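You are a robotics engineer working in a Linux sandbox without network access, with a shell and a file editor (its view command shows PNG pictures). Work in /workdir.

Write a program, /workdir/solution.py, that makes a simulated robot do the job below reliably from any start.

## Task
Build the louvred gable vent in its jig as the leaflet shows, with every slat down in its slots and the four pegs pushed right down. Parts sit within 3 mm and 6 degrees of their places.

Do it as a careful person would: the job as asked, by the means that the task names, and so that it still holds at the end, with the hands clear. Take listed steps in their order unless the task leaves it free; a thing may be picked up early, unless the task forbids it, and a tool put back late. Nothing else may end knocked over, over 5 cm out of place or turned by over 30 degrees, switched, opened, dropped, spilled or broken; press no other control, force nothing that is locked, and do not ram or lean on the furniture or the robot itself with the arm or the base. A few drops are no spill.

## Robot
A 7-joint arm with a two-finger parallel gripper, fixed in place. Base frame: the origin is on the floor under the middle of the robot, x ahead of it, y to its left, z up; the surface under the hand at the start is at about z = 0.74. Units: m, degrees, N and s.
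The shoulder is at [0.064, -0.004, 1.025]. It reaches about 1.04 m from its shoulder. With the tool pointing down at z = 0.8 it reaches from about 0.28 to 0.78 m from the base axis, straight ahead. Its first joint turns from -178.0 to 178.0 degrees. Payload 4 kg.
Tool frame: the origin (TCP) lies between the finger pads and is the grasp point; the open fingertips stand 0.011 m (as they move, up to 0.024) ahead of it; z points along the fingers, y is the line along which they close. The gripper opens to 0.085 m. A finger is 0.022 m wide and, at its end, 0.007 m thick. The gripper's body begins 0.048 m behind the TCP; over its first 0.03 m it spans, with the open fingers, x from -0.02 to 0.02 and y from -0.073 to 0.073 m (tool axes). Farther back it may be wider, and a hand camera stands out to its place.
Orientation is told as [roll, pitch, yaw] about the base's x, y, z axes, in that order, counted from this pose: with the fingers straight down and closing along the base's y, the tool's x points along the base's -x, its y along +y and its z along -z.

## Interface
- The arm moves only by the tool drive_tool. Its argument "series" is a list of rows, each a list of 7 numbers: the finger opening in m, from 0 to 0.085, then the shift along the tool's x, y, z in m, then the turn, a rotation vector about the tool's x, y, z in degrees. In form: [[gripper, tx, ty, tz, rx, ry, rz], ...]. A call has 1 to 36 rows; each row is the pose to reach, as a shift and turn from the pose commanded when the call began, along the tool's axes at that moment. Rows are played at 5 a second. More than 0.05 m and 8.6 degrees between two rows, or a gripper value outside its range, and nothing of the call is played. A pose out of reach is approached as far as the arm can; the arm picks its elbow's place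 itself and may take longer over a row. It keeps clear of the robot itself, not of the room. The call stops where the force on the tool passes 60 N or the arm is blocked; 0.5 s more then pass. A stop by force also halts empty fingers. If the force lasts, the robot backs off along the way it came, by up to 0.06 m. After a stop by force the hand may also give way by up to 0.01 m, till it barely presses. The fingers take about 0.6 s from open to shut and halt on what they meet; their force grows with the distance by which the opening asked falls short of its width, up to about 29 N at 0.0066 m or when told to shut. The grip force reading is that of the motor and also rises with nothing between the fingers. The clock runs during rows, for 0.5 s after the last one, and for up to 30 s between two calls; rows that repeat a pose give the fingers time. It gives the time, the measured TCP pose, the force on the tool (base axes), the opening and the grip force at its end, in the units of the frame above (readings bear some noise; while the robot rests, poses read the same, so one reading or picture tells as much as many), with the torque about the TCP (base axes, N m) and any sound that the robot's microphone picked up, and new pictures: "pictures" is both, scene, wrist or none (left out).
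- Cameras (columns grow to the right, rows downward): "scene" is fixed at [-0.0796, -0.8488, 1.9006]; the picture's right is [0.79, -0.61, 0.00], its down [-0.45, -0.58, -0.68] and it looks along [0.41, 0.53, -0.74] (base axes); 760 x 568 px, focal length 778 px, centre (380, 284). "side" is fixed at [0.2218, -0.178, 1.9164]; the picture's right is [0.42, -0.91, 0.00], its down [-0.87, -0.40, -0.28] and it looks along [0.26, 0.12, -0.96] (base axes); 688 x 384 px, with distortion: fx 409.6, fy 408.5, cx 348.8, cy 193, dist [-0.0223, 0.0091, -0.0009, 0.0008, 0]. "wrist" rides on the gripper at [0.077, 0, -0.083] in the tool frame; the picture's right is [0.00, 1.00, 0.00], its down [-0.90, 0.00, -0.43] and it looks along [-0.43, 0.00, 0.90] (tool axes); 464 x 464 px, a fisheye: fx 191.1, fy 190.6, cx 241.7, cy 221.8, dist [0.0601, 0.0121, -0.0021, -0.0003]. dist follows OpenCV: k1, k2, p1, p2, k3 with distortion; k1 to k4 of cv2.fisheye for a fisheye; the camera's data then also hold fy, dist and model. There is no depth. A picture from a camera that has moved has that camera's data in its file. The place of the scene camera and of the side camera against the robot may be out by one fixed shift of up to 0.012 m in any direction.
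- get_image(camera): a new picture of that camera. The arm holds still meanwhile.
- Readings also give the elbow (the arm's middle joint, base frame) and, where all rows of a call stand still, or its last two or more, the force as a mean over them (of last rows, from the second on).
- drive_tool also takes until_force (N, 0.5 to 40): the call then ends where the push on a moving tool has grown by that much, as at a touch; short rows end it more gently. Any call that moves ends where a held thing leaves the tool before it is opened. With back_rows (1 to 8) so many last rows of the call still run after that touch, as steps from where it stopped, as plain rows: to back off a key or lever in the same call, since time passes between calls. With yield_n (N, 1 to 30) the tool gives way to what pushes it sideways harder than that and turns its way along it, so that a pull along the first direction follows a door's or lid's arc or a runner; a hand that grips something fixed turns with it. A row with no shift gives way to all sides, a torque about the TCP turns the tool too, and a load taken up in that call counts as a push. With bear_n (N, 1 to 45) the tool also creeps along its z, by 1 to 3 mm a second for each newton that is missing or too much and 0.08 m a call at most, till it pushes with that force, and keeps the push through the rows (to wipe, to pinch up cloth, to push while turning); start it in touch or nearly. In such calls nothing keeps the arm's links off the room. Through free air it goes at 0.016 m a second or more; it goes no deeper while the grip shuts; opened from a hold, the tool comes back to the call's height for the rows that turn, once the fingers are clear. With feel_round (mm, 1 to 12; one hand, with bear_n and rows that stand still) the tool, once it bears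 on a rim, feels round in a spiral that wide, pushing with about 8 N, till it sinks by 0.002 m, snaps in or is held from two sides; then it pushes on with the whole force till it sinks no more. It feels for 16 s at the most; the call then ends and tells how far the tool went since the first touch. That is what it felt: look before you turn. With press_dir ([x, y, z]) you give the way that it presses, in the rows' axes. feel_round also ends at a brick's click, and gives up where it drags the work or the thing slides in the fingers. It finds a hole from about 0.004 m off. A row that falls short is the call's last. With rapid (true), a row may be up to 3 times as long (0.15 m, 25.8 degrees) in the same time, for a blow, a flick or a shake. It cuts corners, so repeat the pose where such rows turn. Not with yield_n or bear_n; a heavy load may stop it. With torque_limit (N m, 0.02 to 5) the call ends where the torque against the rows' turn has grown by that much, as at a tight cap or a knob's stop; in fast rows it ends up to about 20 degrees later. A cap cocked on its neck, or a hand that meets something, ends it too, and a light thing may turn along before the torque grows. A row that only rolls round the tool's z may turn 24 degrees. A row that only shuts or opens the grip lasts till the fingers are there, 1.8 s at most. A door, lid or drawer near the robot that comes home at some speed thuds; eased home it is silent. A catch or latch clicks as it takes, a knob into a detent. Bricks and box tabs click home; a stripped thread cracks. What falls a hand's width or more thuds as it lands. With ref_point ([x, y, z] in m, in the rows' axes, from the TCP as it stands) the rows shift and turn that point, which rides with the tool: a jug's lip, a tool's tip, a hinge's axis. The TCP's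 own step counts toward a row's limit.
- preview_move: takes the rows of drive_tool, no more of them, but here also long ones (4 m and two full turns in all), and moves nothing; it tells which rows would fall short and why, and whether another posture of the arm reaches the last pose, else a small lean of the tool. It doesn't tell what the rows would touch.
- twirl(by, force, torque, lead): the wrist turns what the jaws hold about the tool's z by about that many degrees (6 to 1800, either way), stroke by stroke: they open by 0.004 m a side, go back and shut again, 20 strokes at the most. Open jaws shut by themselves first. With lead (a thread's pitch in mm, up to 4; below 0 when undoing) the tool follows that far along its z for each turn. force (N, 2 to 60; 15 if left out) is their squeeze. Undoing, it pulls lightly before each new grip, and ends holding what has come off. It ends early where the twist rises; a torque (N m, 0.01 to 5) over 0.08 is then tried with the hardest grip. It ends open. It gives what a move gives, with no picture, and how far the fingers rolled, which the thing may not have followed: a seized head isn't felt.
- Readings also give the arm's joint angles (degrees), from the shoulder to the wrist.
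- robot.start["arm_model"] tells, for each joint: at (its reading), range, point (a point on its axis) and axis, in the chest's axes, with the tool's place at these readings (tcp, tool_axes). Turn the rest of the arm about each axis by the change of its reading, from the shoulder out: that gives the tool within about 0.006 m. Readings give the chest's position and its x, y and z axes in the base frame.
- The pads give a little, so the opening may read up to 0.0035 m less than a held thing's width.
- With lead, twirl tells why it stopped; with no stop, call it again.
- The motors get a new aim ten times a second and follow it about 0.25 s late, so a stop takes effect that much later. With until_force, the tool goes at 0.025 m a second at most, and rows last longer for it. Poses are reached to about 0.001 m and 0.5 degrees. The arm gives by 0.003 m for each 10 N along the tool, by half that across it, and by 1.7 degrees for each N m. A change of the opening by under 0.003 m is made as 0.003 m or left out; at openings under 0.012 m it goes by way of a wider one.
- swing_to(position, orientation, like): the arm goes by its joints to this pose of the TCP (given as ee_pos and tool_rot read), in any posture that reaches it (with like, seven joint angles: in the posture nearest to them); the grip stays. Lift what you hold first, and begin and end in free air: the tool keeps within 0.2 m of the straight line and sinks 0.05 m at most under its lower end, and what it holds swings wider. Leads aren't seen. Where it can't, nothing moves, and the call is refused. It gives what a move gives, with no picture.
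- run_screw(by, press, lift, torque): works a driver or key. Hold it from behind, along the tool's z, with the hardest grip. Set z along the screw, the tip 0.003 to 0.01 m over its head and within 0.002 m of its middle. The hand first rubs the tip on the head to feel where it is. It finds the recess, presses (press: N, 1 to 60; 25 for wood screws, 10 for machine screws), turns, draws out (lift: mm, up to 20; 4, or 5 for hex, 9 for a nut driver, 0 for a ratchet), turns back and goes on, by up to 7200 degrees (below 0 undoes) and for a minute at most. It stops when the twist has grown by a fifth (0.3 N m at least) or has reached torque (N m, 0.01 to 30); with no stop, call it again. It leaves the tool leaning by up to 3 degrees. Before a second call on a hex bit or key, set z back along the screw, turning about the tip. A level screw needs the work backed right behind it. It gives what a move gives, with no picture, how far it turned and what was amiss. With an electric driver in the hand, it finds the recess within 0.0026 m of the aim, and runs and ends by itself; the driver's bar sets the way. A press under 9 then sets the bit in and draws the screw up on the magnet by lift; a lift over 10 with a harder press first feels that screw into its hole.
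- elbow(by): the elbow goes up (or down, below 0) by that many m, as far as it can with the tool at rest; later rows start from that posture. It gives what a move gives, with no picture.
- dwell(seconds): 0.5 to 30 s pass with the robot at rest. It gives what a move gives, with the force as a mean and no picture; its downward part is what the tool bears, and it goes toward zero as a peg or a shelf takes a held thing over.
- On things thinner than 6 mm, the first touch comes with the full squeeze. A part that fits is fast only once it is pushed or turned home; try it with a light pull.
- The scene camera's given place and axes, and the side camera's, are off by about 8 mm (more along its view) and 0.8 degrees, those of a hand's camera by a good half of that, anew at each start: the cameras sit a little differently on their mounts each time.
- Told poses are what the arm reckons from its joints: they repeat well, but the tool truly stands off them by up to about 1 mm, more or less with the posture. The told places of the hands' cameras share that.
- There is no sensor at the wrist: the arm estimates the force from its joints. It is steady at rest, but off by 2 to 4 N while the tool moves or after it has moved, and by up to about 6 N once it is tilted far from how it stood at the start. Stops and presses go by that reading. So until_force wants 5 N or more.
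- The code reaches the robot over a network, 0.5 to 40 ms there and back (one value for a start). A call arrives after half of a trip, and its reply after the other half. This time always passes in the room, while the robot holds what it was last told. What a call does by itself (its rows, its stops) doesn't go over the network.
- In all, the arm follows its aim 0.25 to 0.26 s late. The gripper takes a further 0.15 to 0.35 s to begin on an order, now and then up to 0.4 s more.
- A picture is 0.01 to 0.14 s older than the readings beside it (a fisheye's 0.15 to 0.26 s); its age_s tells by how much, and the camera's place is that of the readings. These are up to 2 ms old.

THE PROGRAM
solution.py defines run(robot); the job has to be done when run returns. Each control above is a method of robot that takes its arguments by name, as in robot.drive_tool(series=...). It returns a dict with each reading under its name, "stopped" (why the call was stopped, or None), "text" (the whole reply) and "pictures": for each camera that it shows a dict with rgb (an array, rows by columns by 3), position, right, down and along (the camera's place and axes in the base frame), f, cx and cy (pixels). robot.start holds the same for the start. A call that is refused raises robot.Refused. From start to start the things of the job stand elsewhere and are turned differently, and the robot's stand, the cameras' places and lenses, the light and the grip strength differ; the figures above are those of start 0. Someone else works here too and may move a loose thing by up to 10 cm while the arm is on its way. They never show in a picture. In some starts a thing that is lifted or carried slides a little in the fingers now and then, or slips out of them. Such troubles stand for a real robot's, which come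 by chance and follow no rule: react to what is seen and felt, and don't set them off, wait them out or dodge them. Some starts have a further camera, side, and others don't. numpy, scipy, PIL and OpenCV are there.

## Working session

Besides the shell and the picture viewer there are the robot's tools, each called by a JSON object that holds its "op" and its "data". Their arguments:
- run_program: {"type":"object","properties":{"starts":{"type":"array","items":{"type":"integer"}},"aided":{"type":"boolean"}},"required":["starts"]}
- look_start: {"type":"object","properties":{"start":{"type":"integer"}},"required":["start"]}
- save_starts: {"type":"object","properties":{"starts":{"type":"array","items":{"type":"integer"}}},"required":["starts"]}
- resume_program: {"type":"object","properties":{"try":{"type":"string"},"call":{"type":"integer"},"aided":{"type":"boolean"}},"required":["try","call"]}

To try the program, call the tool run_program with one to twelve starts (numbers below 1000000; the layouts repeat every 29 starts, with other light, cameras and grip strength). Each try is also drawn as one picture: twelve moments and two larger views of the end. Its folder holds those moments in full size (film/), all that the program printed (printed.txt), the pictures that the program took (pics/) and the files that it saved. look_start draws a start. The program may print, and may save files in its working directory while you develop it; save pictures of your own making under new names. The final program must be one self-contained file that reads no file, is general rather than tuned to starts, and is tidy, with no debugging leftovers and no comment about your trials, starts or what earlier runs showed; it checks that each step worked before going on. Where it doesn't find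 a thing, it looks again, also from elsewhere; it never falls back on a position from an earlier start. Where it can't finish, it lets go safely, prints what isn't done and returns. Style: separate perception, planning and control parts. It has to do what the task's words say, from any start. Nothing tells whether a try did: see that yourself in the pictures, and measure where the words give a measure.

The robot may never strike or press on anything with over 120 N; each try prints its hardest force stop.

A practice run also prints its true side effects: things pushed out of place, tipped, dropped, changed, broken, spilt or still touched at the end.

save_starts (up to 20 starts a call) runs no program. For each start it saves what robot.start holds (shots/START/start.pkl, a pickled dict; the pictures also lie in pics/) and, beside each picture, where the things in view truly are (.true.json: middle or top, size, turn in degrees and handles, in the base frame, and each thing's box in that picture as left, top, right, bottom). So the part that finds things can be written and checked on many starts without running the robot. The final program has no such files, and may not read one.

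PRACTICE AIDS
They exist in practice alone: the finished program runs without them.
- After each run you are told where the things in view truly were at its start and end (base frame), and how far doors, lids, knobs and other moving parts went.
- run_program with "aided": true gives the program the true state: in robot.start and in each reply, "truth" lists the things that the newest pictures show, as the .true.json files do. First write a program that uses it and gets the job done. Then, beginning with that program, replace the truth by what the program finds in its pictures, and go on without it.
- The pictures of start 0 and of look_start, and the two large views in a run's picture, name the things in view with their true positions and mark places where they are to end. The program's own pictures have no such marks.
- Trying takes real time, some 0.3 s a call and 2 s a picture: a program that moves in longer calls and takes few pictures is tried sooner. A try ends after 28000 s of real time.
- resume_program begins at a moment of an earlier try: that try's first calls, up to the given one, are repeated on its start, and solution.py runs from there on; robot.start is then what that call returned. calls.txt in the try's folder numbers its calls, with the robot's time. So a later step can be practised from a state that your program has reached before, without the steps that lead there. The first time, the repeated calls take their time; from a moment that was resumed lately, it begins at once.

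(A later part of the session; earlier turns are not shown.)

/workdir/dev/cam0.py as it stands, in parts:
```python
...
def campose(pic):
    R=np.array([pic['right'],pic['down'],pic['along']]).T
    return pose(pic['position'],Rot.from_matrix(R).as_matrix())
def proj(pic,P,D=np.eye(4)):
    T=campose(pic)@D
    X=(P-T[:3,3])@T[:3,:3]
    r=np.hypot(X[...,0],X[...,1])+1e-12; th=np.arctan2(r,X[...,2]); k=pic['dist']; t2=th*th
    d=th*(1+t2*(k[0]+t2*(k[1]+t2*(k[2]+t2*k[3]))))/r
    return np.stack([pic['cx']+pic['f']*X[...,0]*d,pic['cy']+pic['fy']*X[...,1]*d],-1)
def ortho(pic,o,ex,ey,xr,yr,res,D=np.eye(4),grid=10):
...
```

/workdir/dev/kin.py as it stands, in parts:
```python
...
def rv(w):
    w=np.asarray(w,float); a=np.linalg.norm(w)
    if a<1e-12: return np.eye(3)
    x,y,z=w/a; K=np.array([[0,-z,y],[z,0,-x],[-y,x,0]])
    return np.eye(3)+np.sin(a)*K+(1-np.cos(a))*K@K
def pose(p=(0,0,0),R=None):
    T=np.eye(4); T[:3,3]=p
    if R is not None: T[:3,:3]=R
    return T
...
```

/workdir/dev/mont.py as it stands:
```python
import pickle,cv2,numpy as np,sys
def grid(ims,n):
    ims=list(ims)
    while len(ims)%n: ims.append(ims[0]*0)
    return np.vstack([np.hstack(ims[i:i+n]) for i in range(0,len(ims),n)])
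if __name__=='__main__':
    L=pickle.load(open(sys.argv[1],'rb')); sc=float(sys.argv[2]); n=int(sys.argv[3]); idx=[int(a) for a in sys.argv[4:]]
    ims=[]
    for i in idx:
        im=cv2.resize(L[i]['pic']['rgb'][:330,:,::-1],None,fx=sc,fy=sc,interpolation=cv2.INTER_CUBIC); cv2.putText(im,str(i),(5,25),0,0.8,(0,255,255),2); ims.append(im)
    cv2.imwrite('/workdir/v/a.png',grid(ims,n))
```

View /workdir/v/a.png

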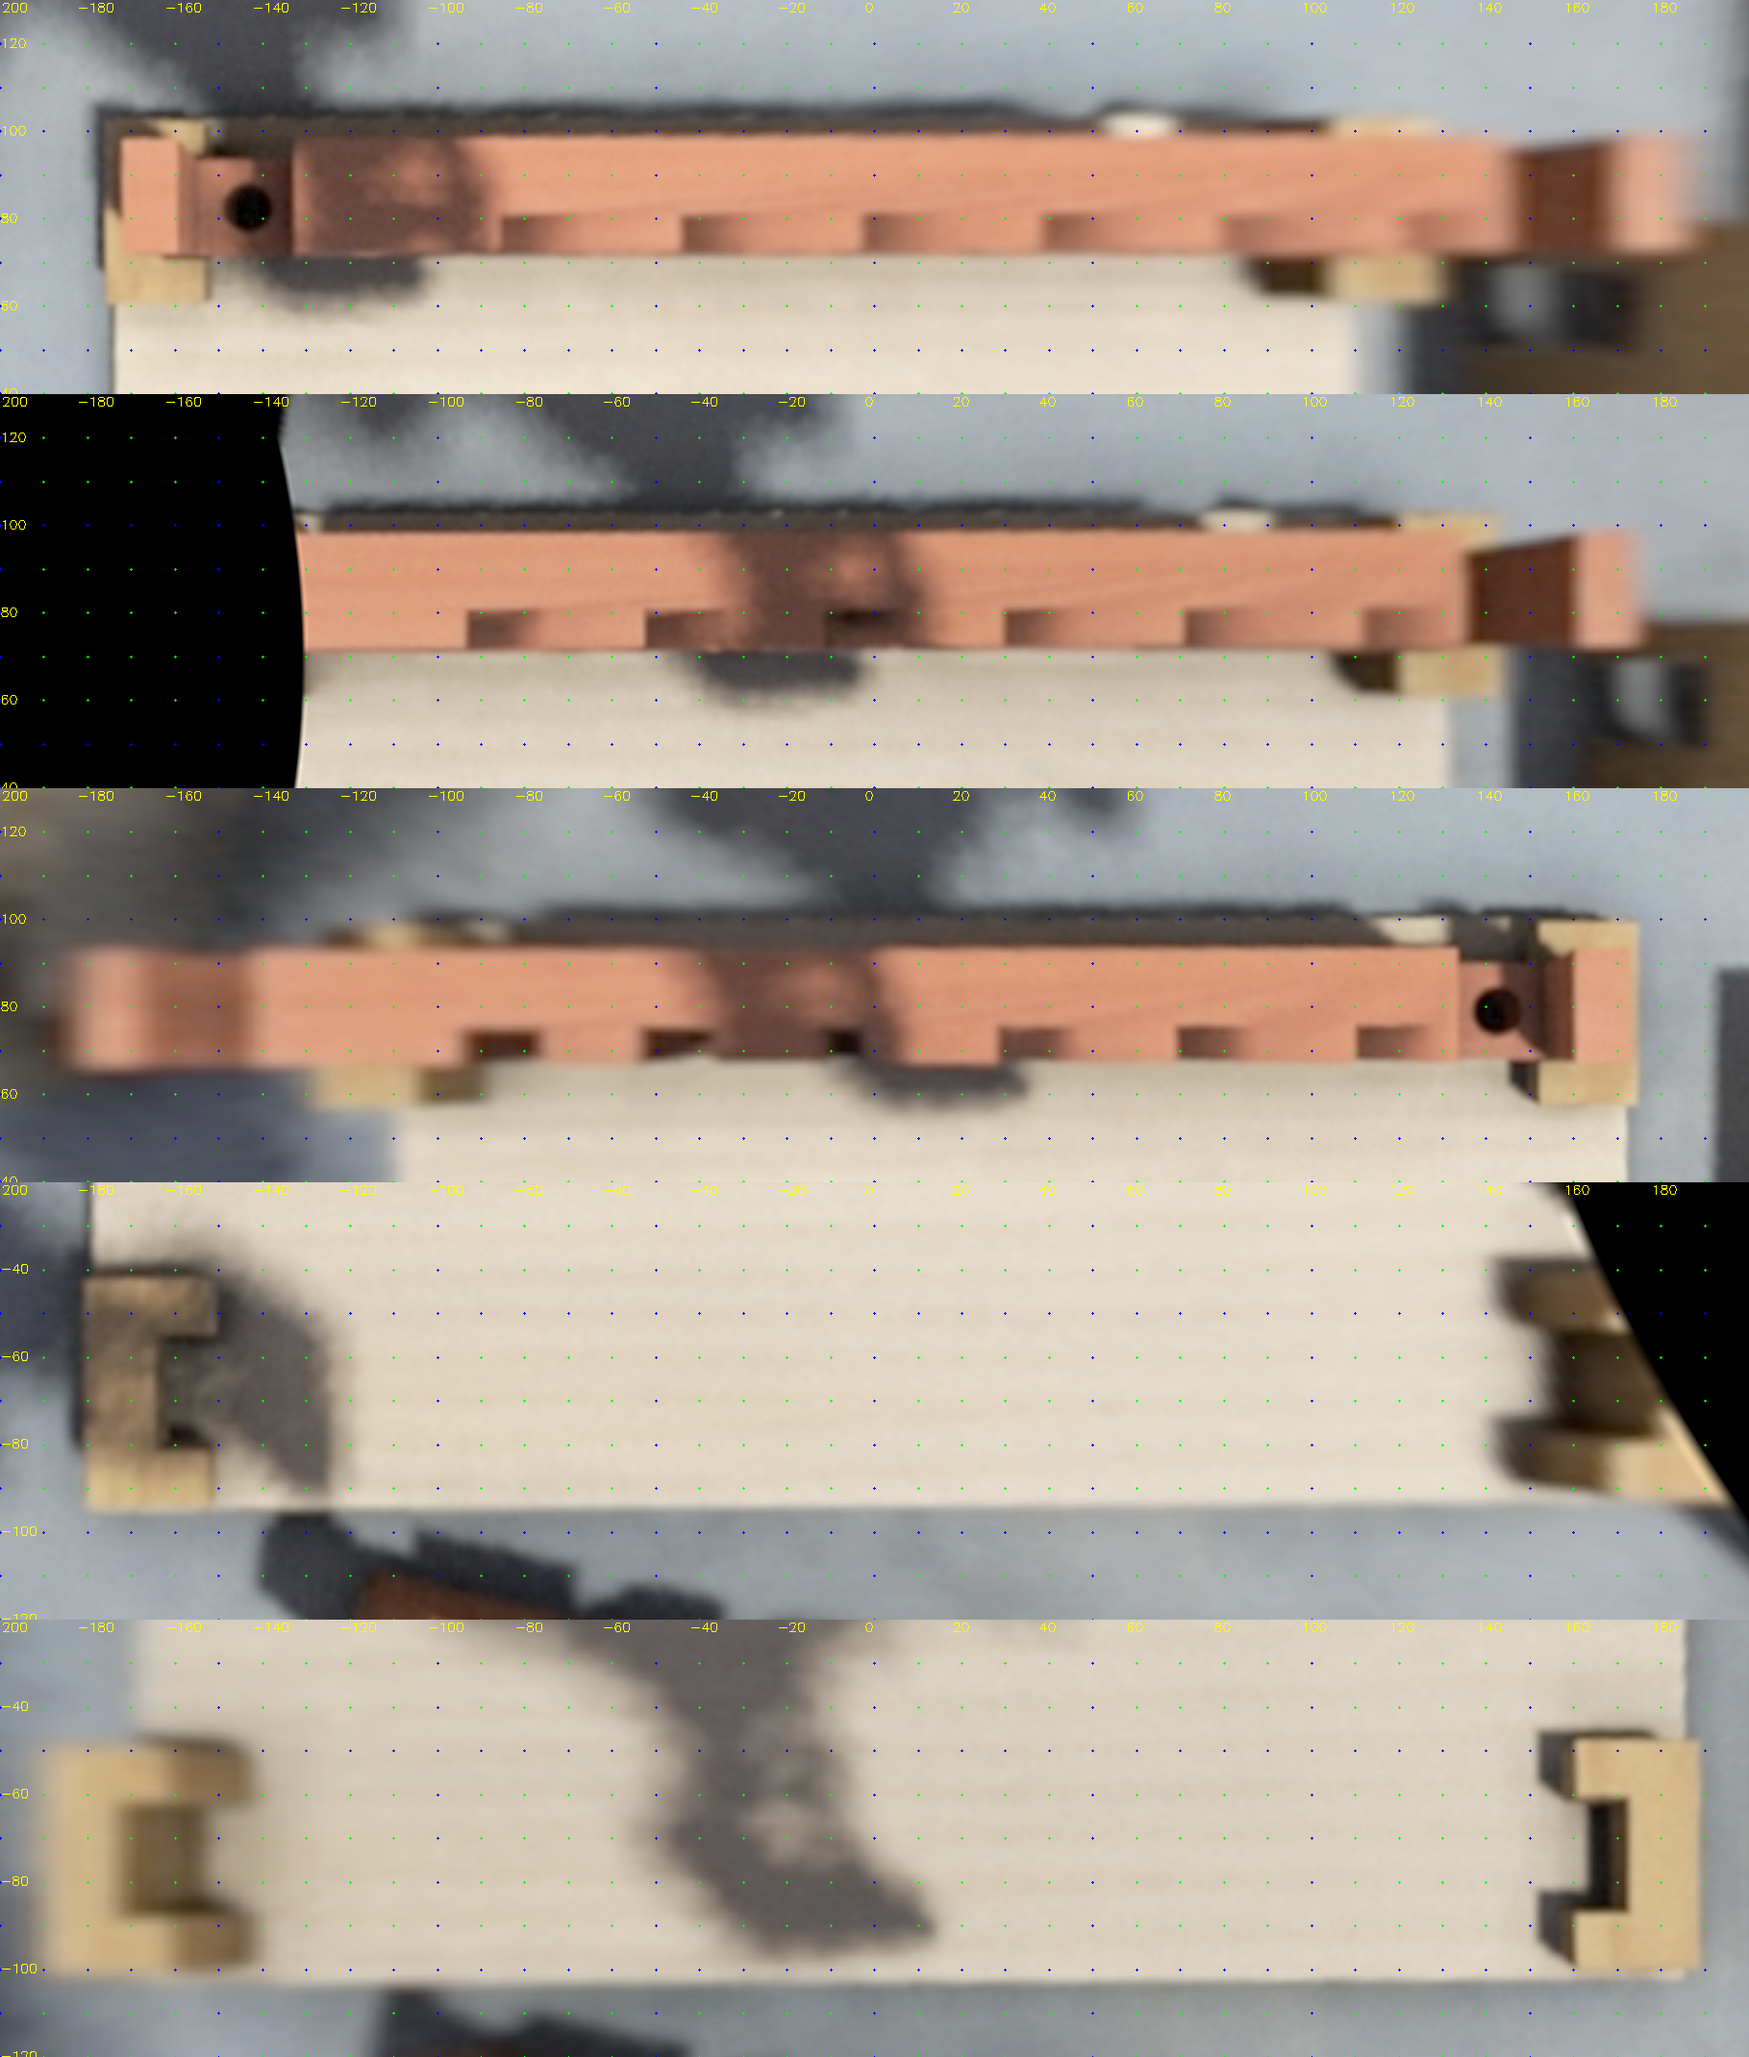

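```bash
cd /workdir; cat > dev/geo.py <<'E'
"""dev: parametric geometry fit"""
import numpy as np,cv2,pickle,sys
from cam0 import *
def prism(poly,axis,lo,hi):
    """edges of polygon (ccw, in the two other axes in cyclic order) extruded along axis"""
    i,j=(axis+1)%3,(axis+2)%3
    def P(p,h): v=np.zeros(3); v[i],v[j],v[axis]=p[0],p[1],h; return v
    poly=np.array(poly,float); 
    if (poly[:,0]*np.roll(poly[:,1],-1)-poly[:,1]*np.roll(poly[:,0],-1)).sum()<0: poly=poly[::-1]
    E=[]; n=len(poly); e=np.eye(3)[axis]
    N=[]
    for k in range(n):
        d=poly[(k+1)%n]-poly[k]; N.append(P((d[1],-d[0]),0)/np.linalg.norm(d))
    for k in range(n):
        a,b=poly[k],poly[(k+1)%n]
        E+=[(P(a,lo),P(b,lo),N[k],-e),(P(a,hi),P(b,hi),N[k],e),(P(a,lo),P(a,hi),N[k],N[k-1])]
    return E
def circle(c,r,axis=2,sg=1,n=12):
    i,j=(axis+1)%3,(axis+2)%3; e=np.eye(3); E=[]
    for k in range(n):
        a=2*np.pi*k/n; u=np.cos(a)*e[i]+np.sin(a)*e[j]; t=np.cross(e[axis],u)
        E.append((c+r*u-0.1*t,c+r*u+0.1*t,sg*e[axis],-u))
    return E
def box(lo,hi): return prism([(lo[0],lo[1]),(hi[0],lo[1]),(hi[0],hi[1]),(lo[0],hi[1])],2,lo[2],hi[2])
def sample(E,counts=None):
    if counts is None: counts=[max(1,int((np.linalg.norm(b-a)-3)/3)) for a,b,_,_ in E]
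    P=[];T=[];N1=[];N2=[];I=[]
    for k,((a,b,n1,n2),c) in enumerate(zip(E,counts)):
        l=np.linalg.norm(b-a); t=(b-a)/l; m=min(2.5,l/2)
        s=np.linspace(m,l-m,c) if c>1 else np.array([l/2])
        P.append(a+s[:,None]*t); T.append(np.tile(t,(c,1))); N1.append(np.tile(n1,(c,1))); N2.append(np.tile(n2,(c,1))); I+=[k]*c
    return np.vstack(P)/1000,np.vstack(T),np.vstack(N1),np.vstack(N2),counts,np.array(I)
def hidden(P,C,boxes):
    h=np.zeros(len(P),bool)
    for T,lo,hi in boxes:
        p=(P-T[:3,3])@T[:3,:3]; d=(C-T[:3,3])@T[:3,:3]-p; d[np.abs(d)<1e-9]=1e-9
        a=(lo+3e-4-p)/d; b=(hi-3e-4-p)/d
        t0=np.minimum(a,b).max(1); t1=np.maximum(a,b).min(1)
        h|=(t0<t1)&(t1>0)&(t0<1)
    return h
S=np.arange(-12,12.01,0.5)
def measure(img,uv,n,sig):
    t=np.c_[-n[:,1],n[:,0]]; pr=0
    for o in (-0.8,0,0.8):
        g=(uv[:,None]+S[None,:,None]*n[:,None]+o*t[:,None]).astype(np.float32)
        pr=pr+cv2.remap(img,g[...,0],g[...,1],cv2.INTER_CUBIC)/3
    G=np.linalg.norm(pr[:,2:]-pr[:,:-2],axis=2); s=S[1:-1]
    pk=(G[:,1:-1]>G[:,:-2])&(G[:,1:-1]>=G[:,2:])
    off=0.25*(G[:,:-2]-G[:,2:])/np.minimum(G[:,:-2]-2*G[:,1:-1]+G[:,2:],-1e-6)
    pos=s[1:-1]+off
    st=np.clip(G[:,1:-1]-4,0,None); st=st/(st+15)*pk
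    w=st*np.exp(-0.5*(pos/sig)**2); k=w.argmax(1); i=np.arange(len(k))
    return pos[i,k],st[i,k]*(w[i,k]>1e-3)
def fingermask():
    m=np.zeros((464,464),np.uint8); cv2.circle(m,(242,222),226,1,-1); m[:3]=0; m[:,-3:]=0
    cv2.fillPoly(m,[np.array([(0,464),(0,330),(75,300),(110,298),(152,248),(182,250),(188,290),(170,335),(180,360),(325,360),(335,335),(308,290),(312,248),(345,248),(385,298),(420,298),(464,330),(464,464)])],0)
    return m>0
def fit(L,build,par,free,sigs=(6,4,3,2,1.5,1,0.8,0.8),views=None,gamma=1,prior={},vsig=5e-4):
    names=list(free); FM=fingermask()
    def D(par): return pose([par['hx']/1000,par['hy']/1000,par['hz']/1000],rv(np.radians([par['hrx'],par['hry'],par['hrz']])))
    def world(par,counts=None):
        objs=build(par); out=[];cs=[];boxes=[]
        for k,(T,E,B) in enumerate(objs):
            P,t,n1,n2,c,I=sample(E,None if counts is None else counts[k]); cs.append(c); R=T[:3,:3]
            out.append((P@R.T+T[:3,3],t@R.T,n1@R.T,n2@R.T,I+1000*k)); boxes+=[(T,np.array(a)/1000,np.array(b)/1000) for a,b in B]
        return [np.concatenate(x) for x in zip(*out)],cs,boxes
    views=list(range(len(L))) if views is None else views
    off={v:np.zeros(3) for v in views}
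    imgs={v:(255*(L[v]['pic']['rgb']/255.)**gamma).astype(np.float32) for v in views}
    for sig in sigs:
        (P,t,n1,n2,I),cs,boxes=world(par)
        alt=[]
        for nme in names:
            q=dict(par); q[nme]+=0.05; alt.append((world(q,cs)[0][0] if not nme.startswith('h') or nme.startswith('ho') else P,D(q)))
        n=len(names)+3*len(views); H=np.zeros((n,n)); b=np.zeros(n); res=[]; dbg={}
        for vi,v in enumerate(views):
            pic=L[v]['pic']; Dv=D(par); C=(campose(pic)@Dv)[:3,3]+off[v]; d=C-P; dist=np.linalg.norm(d,axis=1); d/=dist[:,None]
            uv=proj(pic,P-off[v],Dv); ok=(np.maximum((n1*d).sum(1),(n2*d).sum(1))>0.15)&(dist<0.33)&(uv>0).all(1)&(uv<463).all(1)
            ok[ok]=FM[uv[ok,1].round().astype(int),uv[ok,0].round().astype(int)]
            ok[ok]=~hidden(P[ok],C,boxes); k=np.where(ok)[0]
            if len(k)<10:
                H[len(names)+3*vi:len(names)+3*vi+3,len(names)+3*vi:len(names)+3*vi+3]+=np.eye(3); continue
            tt=proj(pic,P[k]+1e-3*t[k]-off[v],Dv)-uv[k]; ln=np.linalg.norm(tt,axis=1); tt/=ln[:,None]; nn=np.c_[-tt[:,1],tt[:,0]]
            # drop samples with another edge close by
            from scipy.spatial import cKDTree
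            pairs=cKDTree(uv[k]).query_pairs(4.0,output_type='ndarray'); a_,b_=pairs.T
            cl=(I[k][a_]!=I[k][b_])&(np.abs((tt[a_]*tt[b_]).sum(1))>0.95)&(np.abs(((uv[k][a_]-uv[k][b_])*nn[a_]).sum(1))<3)&(np.linalg.norm(P[k][a_]-P[k][b_],axis=1)>4e-4)&(np.abs((t[k][a_]*(P[k][a_]-P[k][b_])).sum(1))<0.97*np.linalg.norm(P[k][a_]-P[k][b_],axis=1))
            amb=np.zeros(len(k),bool); amb[a_[cl]]=1; amb[b_[cl]]=1
            r,w=measure(imgs[v],uv[k],nn,sig); w=w*np.minimum(1,ln)*np.where(amb,0.0 if sig<2 else 0.5,1)/(1+(r/(0.6*sig))**2)
            J=np.zeros((len(k),n))
            for j,(Pa,Da) in enumerate(alt): J[:,j]=((proj(pic,Pa[k]-off[v],Da)-uv[k])*nn).sum(1)/0.05
            for j in range(3): J[:,len(names)+3*vi+j]=((proj(pic,P[k]-off[v]-1e-4*np.eye(3)[j],Dv)-uv[k])*nn).sum(1)/0.1
            H+=J.T@(J*w[:,None]); b+=J.T@(w*r); res.append(np.c_[r,w]); dbg[v]=(uv[k],nn,r,w)
            sl=slice(len(names)+3*vi,len(names)+3*vi+3); lam=3/(vsig*1000)**2 if sig<3 else 300; H[sl,sl]+=np.eye(3)*lam; b[sl]-=lam*off[v]*1000
        H[:len(names),:len(names)]+=np.eye(len(names))*0.5
        x=np.linalg.solve(H,b)
        for j,nme in enumerate(names): par[nme]+=x[j]
        for vi,v in enumerate(views): off[v]+=x[len(names)+3*vi:len(names)+3*vi+3]/1000
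        res=np.vstack(res)
    sd=np.sqrt(np.diag(np.linalg.inv(H)))
    print('n',len(res),'wrms',np.sqrt((res[:,1]*res[:,0]**2).sum()/res[:,1].sum()).round(3),'sumw',res[:,1].sum().round(),'off',(np.std(list(off.values()),0)*1000).round(2))
    print(' '.join(f'{nme}={par[nme]:.2f}({sd[j]:.2f})' for j,nme in enumerate(names)))
    return dbg,off,D(par)
def overlay(L,dbg,v,sc=3):
    im=cv2.resize(L[v]['pic']['rgb'][:330,:,::-1],None,fx=sc,fy=sc,interpolation=cv2.INTER_CUBIC)
    for u,n,r,w in zip(*dbg[v]):
        cv2.circle(im,tuple((((u+0.5)*sc-0.5)*8).astype(int)),8,(0,255,0) if w>0.15 else (0,0,255) if w>0 else (255,0,0),-1,cv2.LINE_AA,3)
    return im
E
cat > dev/t2.py <<'E'
from geo import *
L=pickle.load(open('/workdir/runs/004_start0/log.pkl','rb'))
def at(x,y,z,yaw): return pose(np.array([x,y,z])/1000,rv([0,0,np.radians(yaw)]))
def jamb(p,side):
    l,w,h=p['jl'],p['jw'],p['jh']; a,b=p['n0'],p['n1']; z=p['nz']
    E=prism([(0,-l),(0,l),(h,l),(h,b),(z,b),(z,a),(h,a),(h,-a),(z,-a),(z,-b),(h,-b),(h,-l)],1,-w,w)
    E=[e for e in E if not(e[0][2]==h==e[1][2] and e[0][1]==side*w==e[1][1] and abs(e[0][0])==a)]
    Z=np.array([0,0,1.]);Y=np.array([0,side,0.]);X=np.array([1.,0,0]); x0=-a
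    for k in range(6):
        m0=p['m0']+p['pitch']*(k-2.5); m1=p['m1']+p['pitch']*(k-2.5); yi=side*(w-p['dep'])
        E+=[(np.array([x0,side*w,h]),np.array([m0,side*w,h]),Z,Y),(np.array([m0,yi,h]),np.array([m0,side*w,h]),Z,(X-Z)*.7),(np.array([m0,yi,h]),np.array([m1,yi,h]),Z,Y),(np.array([m1,yi,h]),np.array([m1,side*w,h]),Z,(Z-X)*.7)]; x0=m1
    for s in(-1,1): E+=circle(np.array([s*p['jhole'],0,z]),p['jr'])
    return E,[((-l,-w,0),(l,w,z)),((-a,-w,0),(a,w,h)),((b,-w,0),(l,w,h)),((-l,-w,0),(-b,w,h))]
def rail(p):
    l,w,h=p['rl'],p['rw'],p['jh']; a,b=p['rn0'],p['rn1']; z=p['rnz']
    E=prism([(h,-l),(h,l),(0,l),(0,b),(z,b),(z,a),(0,a),(0,-a),(z,-a),(z,-b),(0,-b),(0,-l)],1,-w,w)
    E=[e for e in E if e[0][2]+e[1][2]>0]
    for s in(-1,1): E+=circle(np.array([s*p['rhole'],0,h]),p['rr'])
    return E,[((-l,-w,z),(l,w,h)),((-a,-w,0),(a,w,h)),((b,-w,0),(l,w,h)),((-l,-w,0),(-b,w,h))]
def strip(p):
    l,w,h=p['sl'],p['sw'],p['sh']
    E=[e for e in box((-l,-w,0),(l,w,h)) if e[0][2]+e[1][2]>0]
    for s in(-1,1): E+=circle(np.array([s*p['shole'],0,h]),p['sr'])
    return E,[((-l,-w,0),(l,w,h))]
def jig(p):
    E=[e for e in box((-p['bl'],-p['bw'],0),(p['bl'],p['bw'],12)) if e[0][2]+e[1][2]>12]; B=[((-p['bl'],-p['bw'],0),(p['bl'],p['bw'],12))]
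    for sx in(-1,1):
        for sy in(-1,1):
            y=sy*p['Y']; a,b,c,wi,wo,h=sx*p['p0'],sx*p['p1'],sx*p['p2'],p['pwi'],p['pwo'],p['ph']
            E+=[e for e in prism([(a,y-wo),(c,y-wo),(c,y+wo),(a,y+wo),(a,y+wi),(b,y+wi),(b,y-wi),(a,y-wi)],2,12,h) if e[0][2]+e[1][2]>24]
            for lo,hi in(((a,y-wo,12),(c,y-wi,h)),((a,y+wi,12),(c,y+wo,h)),((b,y-wo,12),(c,y+wo,h))): B.append((np.minimum(lo,hi),np.maximum(lo,hi)))
    return E,B
def build(p):
    J=at(p['x'],p['y'],p['z'],p['yaw'])
    return [(J,*jig(p)),(J@at(p['bx'],p['Y']+p['by'],12,0),*jamb(p,-1)),(at(p['fx'],p['fy'],p['z'],p['fa']),*jamb(p,1)),
      (at(p['r1x'],p['r1y'],p['z'],p['r1a']),*rail(p)),(at(p['r2x'],p['r2y'],p['z'],p['r2a']),*rail(p)),(at(p['s1x'],p['s1y'],p['z'],p['s1a']),*strip(p)),(at(p['s2x'],p['s2y'],p['z'],p['s2a']),*strip(p))]
par=dict(hx=0,hy=0,hz=7,hrx=0,hry=0,hrz=0,x=536,y=-30,z=740,yaw=-90,Y=76,bx=0,by=0,fx=360,fy=-70,fa=-104,r1x=507,r1y=-278,r1a=179,r2x=490,r2y=-325,r2a=0,s1x=595,s1y=-378,s1a=2,s2x=543,s2y=-486,s2a=0,
 jl=164,jw=12,jh=50,n0=126.5,n1=151.5,nz=25,m0=6,m1=26,pitch=38,dep=9,jhole=139,jr=6.5,rl=101,rw=12,rn0=63.5,rn1=88.5,rnz=25,rhole=76,rr=6.5,sl=158,sw=16,sh=15,shole=139,sr=6.5,bl=183,bw=104,p0=153,p1=165,p2=181,pwi=12.5,pwo=25,ph=27)
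if __name__=='__main__':
    H='hx hy hz hrx hry hrz'.split(); V=list(range(27))
    fit(L,build,par,H,sigs=(8,6,6,4,3,2),views=V)
    fit(L,build,par,H+'x y yaw Y fx fy fa r1x r1y r1a r2x r2y r2a s1x s1y s1a s2x s2y s2a bl bw p0 p1 p2 pwo ph m0 m1 pitch'.split(),sigs=(4,3,3,2,2,1.5),views=V)
    dbg,off,D=fit(L,build,par,[k for k in par if k not in('jh',)],sigs=(2,1.5,1,1,0.8,0.8),views=V)
    pickle.dump((par,off,D),open('/workdir/v/fit.pkl','wb'))
    cv2.imwrite('/workdir/v/a.png',np.vstack([overlay(L,dbg,4),overlay(L,dbg,17)]))
E
cd dev; time python3 t2.py
```

```text
n 23338 wrms 0.712 sumw 8674.0 off [0.16 0.22 0.28]
hx=-2.84(0.08) hy=-0.21(0.08) hz=11.68(0.06) hrx=-0.06(0.02) hry=0.23(0.01) hrz=0.39(0.01)
n 22887 wrms 0.373 sumw 9585.0 off [0.17 0.32 0.2 ]
hx=-3.07(0.08) hy=-0.03(0.08) hz=11.84(0.07) hrx=-0.02(0.02) hry=0.26(0.02) hrz=0.34(0.02) x=534.79(0.07) y=-30.27(0.07) yaw=-89.97(0.02) Y=76.90(0.04) fx=360.39(0.09) fy=-69.97(0.11) fa=-103.78(0.03) r1x=506.85(0.13) r1y=-277.74(0.08) r1a=179.05(0.05) r2x=490.16(0.15) r2y=-324.60(0.09) r2a=0.04(0.05) s1x=594.20(0.18) s1y=-377.33(0.10) s1a=2.25(0.04) s2x=542.45(0.23) s2y=-485.36(0.13) s2a=-0.10(0.04) bl=181.50(0.06) bw=105.77(0.05) p0=152.82(0.10) p1=164.14(0.11) p2=179.61(0.09) pwo=24.85(0.07) ph=25.61(0.09) m0=11.12(0.09) m1=26.13(0.14) pitch=37.88(0.04)
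n 22462 wrms 0.24 sumw 8746.0 off [0.14 0.13 0.17]
hx=-3.04(0.09) hy=-0.23(0.30) hz=11.89(0.57) hrx=-0.03(0.02) hry=0.26(0.02) hrz=0.34(0.02) x=534.80(0.08) y=-30.16(0.08) z=739.61(0.63) yaw=-89.97(0.02) Y=76.96(0.09) bx=-0.24(0.07) by=0.18(0.10) fx=360.02(0.11) fy=-69.89(0.11) fa=-103.79(0.04) r1x=506.76(0.12) r1y=-278.04(0.10) r1a=179.04(0.05) r2x=489.94(0.14) r2y=-325.00(0.11) r2a=0.04(0.05) s1x=594.36(0.22) s1y=-377.75(0.13) s1a=2.25(0.04) s2x=542.55(0.23) s2y=-485.93(0.19) s2a=-0.09(0.04) jl=163.91(0.10) jw=12.05(0.03) n0=127.74(0.10) n1=152.33(0.10) nz=24.84(0.13) m0=11.37(0.13) m1=25.78(0.25) pitch=37.99(0.06) dep=7.86(0.08) jhole=140.00(0.15) jr=5.86(0.09) rl=100.46(0.11) rw=12.14(0.03) rn0=64.30(0.24) rn1=89.34(0.26) rnz=25.66(0.25) rhole=77.08(0.11) rr=6.16(0.07) sl=157.98(0.23) sw=16.07(0.04) sh=14.97(0.14) shole=140.03(0.22) sr=6.12(0.11) bl=181.85(0.08) bw=105.92(0.06) p0=153.13(0.12) p1=164.49(0.13) p2=179.97(0.11) pwi=12.52(0.14) pwo=24.86(0.08) ph=25.63(0.11)
real	0m18.268s
user	0m29.063s
sys	0m0.274s
```

View /workdir/v/a.png

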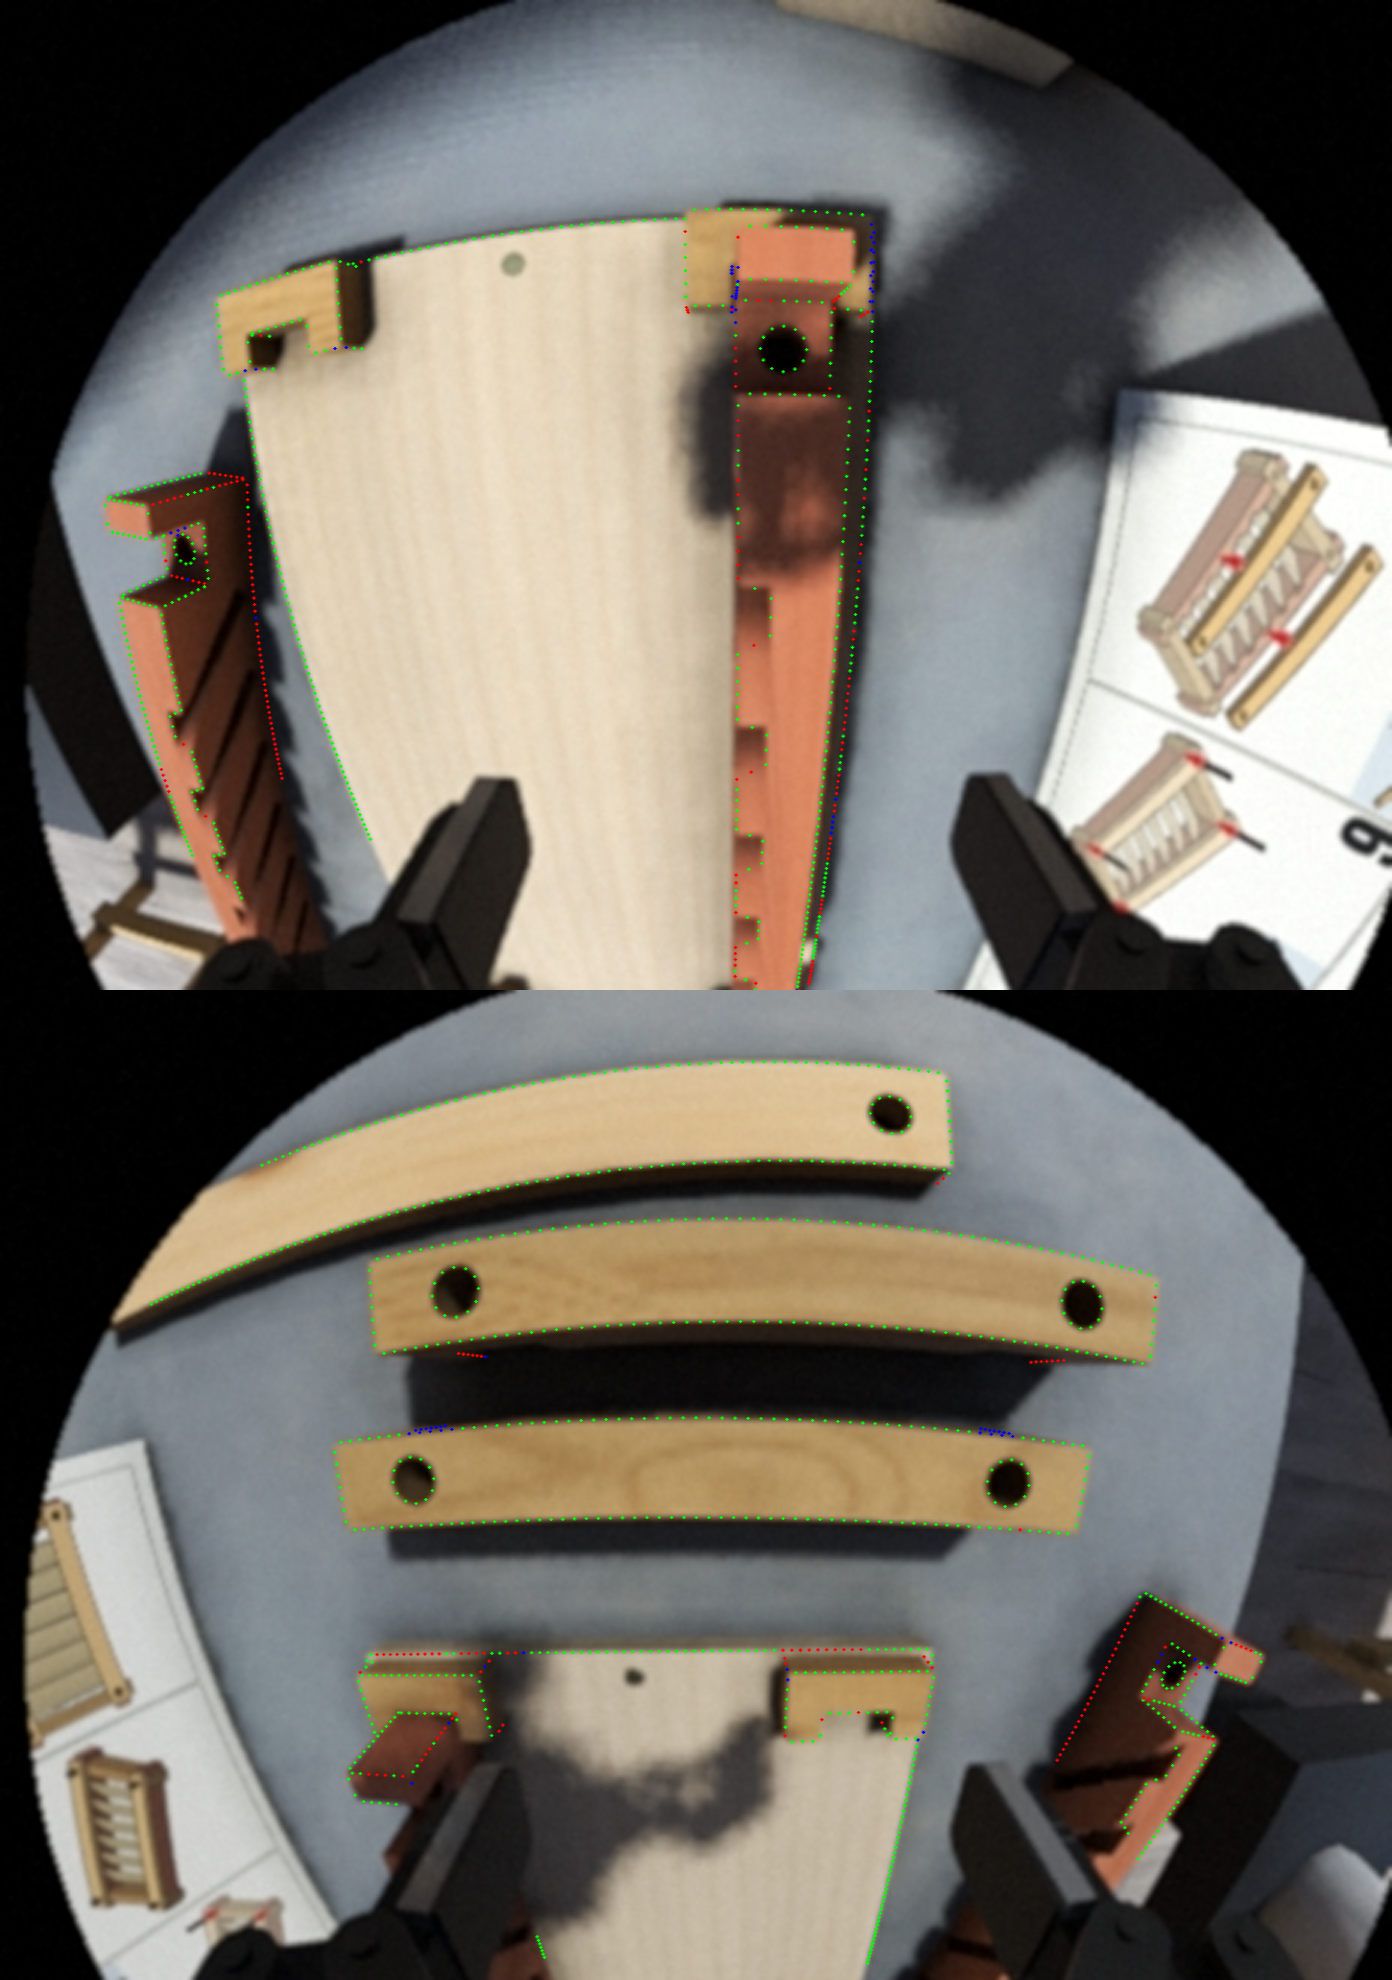

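```bash
cd /workdir; cat > dev/t3.py <<'E'
from t2 import *
par,off,D=pickle.load(open('/workdir/v/fit.pkl','rb'))
J=at(par['x'],par['y'],par['z'],par['yaw']); B=J@at(0,77,12,0)
ims=[]
for v in (24,25,11):
    ims.append(ortho(L[v]['pic'],(B@[0,-0.012,0,1])[:3],B[:3,0],B[:3,2],(-0.11,0.17),(-0.005,0.06),0.00016,D))
F=at(par['fx'],par['fy'],par['z'],par['fa'])
for v in (10,11,16):
    ims.append(ortho(L[v]['pic'],(F@[0,0.012,0,1])[:3],F[:3,0],F[:3,2],(-0.11,0.17),(-0.005,0.06),0.00016,D))
cv2.imwrite('/workdir/v/a.png',np.vstack([ims[i] for i in (0,1,3,4)]))
E
cd dev; python3 t3.py
```

```text
(no output)
```

View /workdir/v/a.png

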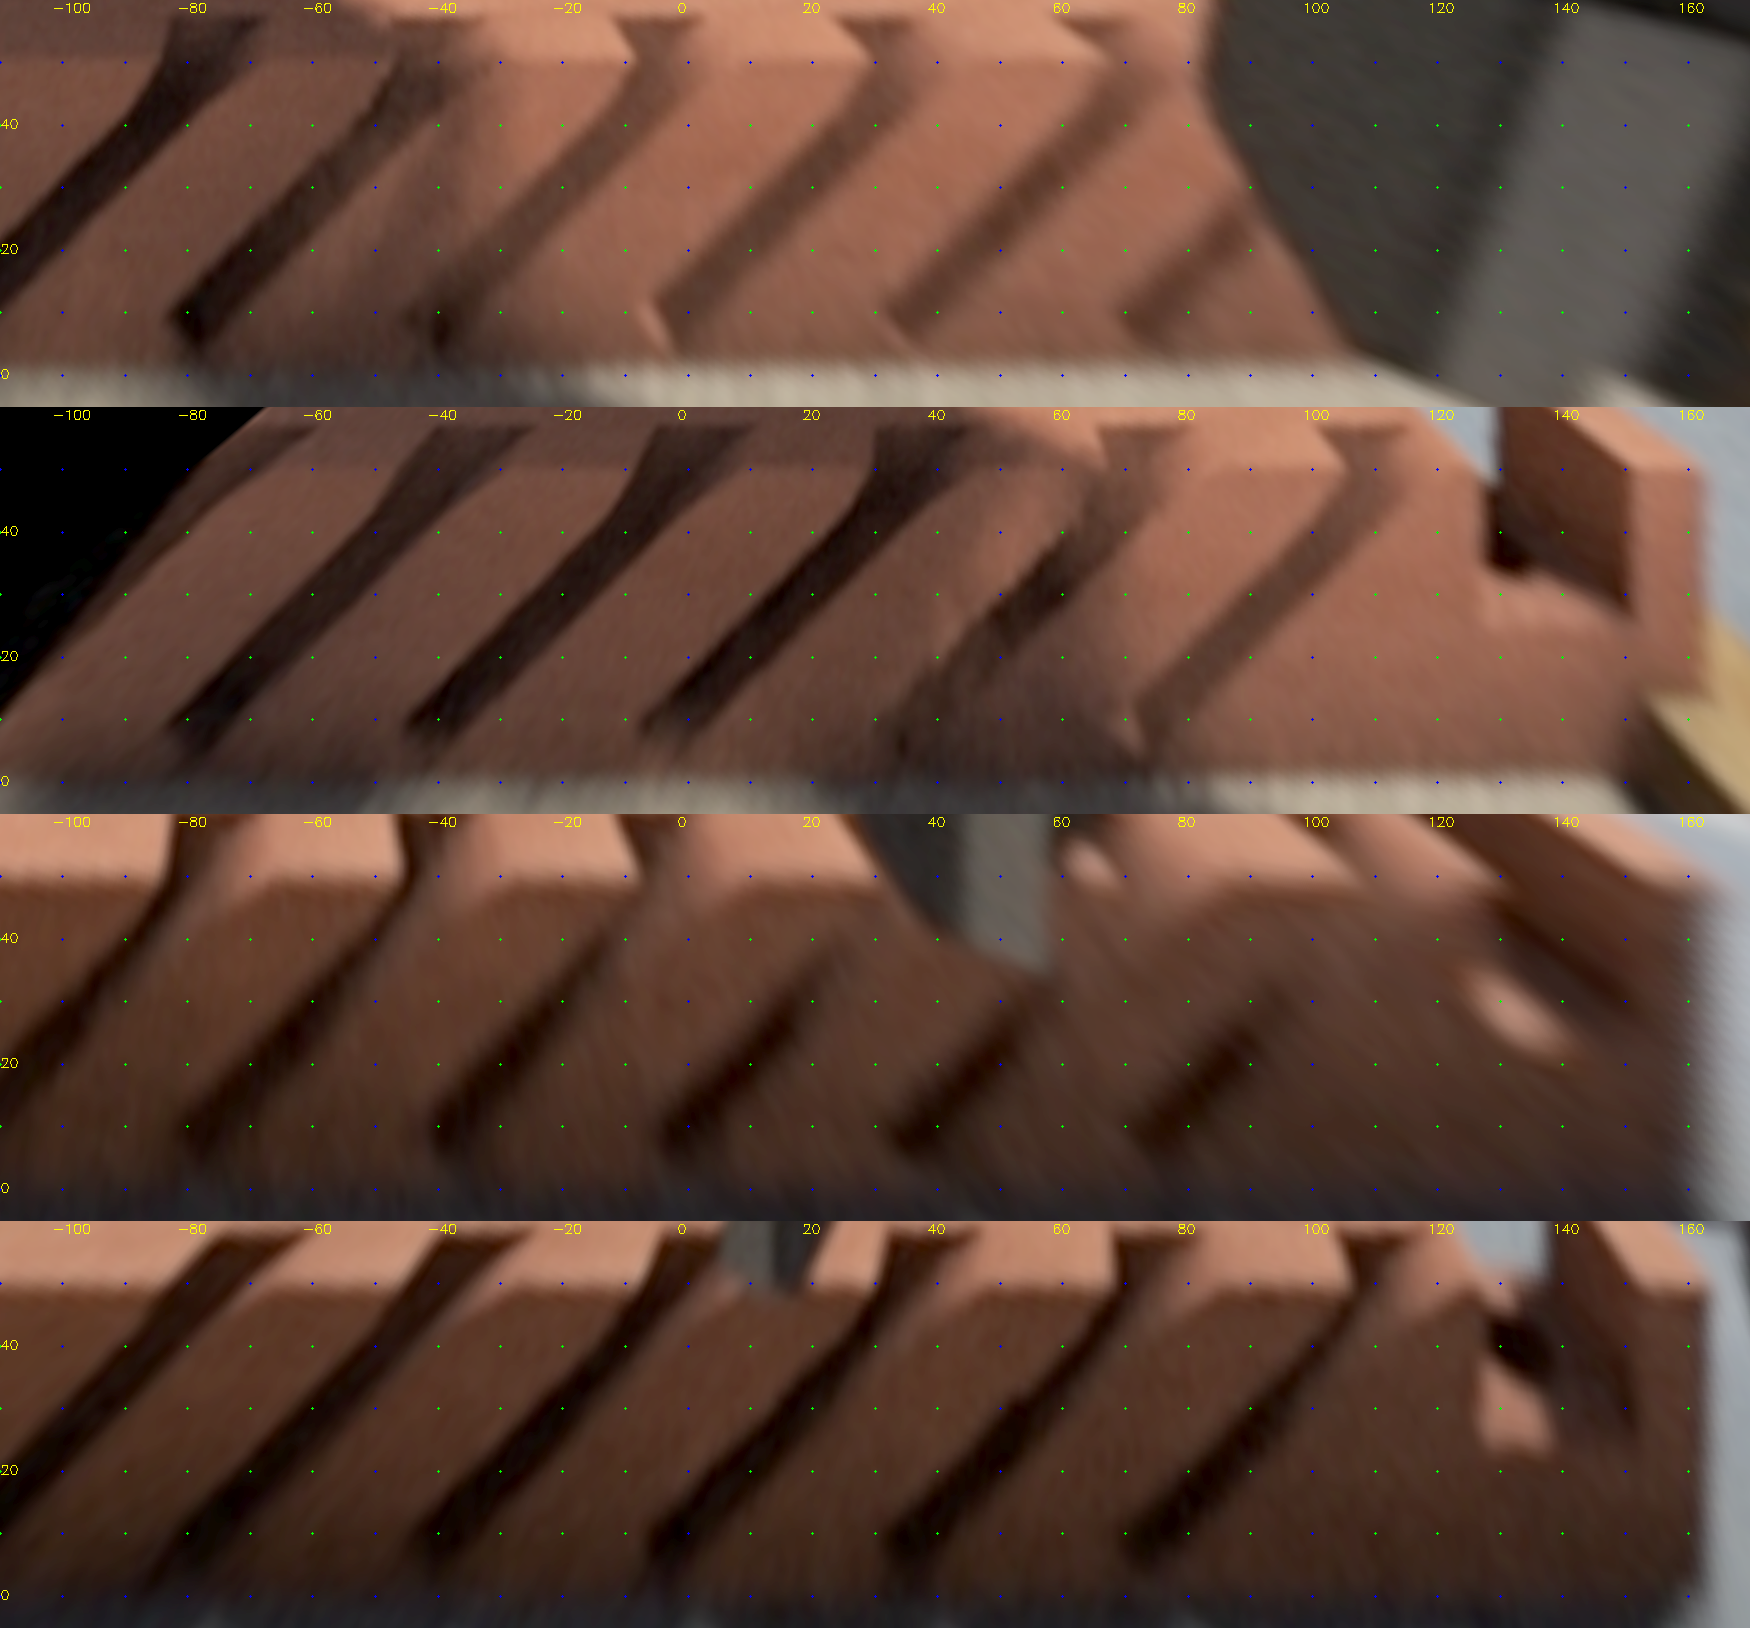

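```bash
cd /workdir; cat > dev/t4.py <<'E'
from t2 import *
import t2
par,off,D=pickle.load(open('/workdir/v/fit.pkl','rb'))
j0=t2.jamb
def jamb2(p,side):
    E,B=j0(p,side); Y=np.array([0,side,0.]); u=np.array([np.cos(np.radians(p['ang'])),0,np.sin(np.radians(p['ang']))]); n=np.array([-u[2],0,u[0]])
    for k in range(6):
        c=np.array([p['x0']+p['pitch']*(k-2.5),side*p['jw'],25])
        for s in(-1,1): E.append((c+s*p['hw']*n-p['bot']*u,c+s*p['hw']*n+20*u,Y,-s*n))
        E.append((c-p['hw']*n-p['bot']*u,c+p['hw']*n-p['bot']*u,Y,u))
    return E,B
t2.jamb=jamb2
par.update(x0=-5.5,hw=3.4,bot=25,ang=45)
fit(L,build,par,'x0 hw bot ang m0 m1'.split(),sigs=(2,1.5,1,1,0.8,0.8),views=list(range(27)))
S=at(660,239,748,-100); ims=[]
for v in (27,4): ims.append(ortho(L[v]['pic'],(S@[0.004,0,0,1])[:3],S[:3,1],S[:3,2],(-0.09,0.09),(-0.02,0.07),0.0002,D))
for v in (31,32): ims.append(ortho(L[v]['pic'],(S@[0.004,0,0.056,1])[:3],S[:3,1],S[:3,0],(-0.09,0.09),(-0.13,-0.04),0.0002,D))
Pg=at(419,328,740,-93)
ims.append(ortho(L[29]['pic'],Pg[:3,3],Pg[:3,0],Pg[:3,2],(-0.09,0.09),(0.015,0.105),0.0002,D))
ims.append(ortho(L[28]['pic'],Pg[:3,3]+[0,0,0.093],Pg[:3,0],Pg[:3,1],(-0.12,0.06),(-0.045,0.045),0.0002,D))
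from mont import grid
cv2.imwrite('/workdir/v/a.png',grid([i[:448,:898] for i in ims],2))
E
cd dev; python3 t4.py
```

```text
n 26660 wrms 0.252 sumw 9470.0 off [0.14 0.13 0.17]
x0=-5.74(0.09) hw=3.40(1.41) bot=26.09(0.38) ang=45.67(0.24) m0=11.36(0.12) m1=25.11(0.21)
```

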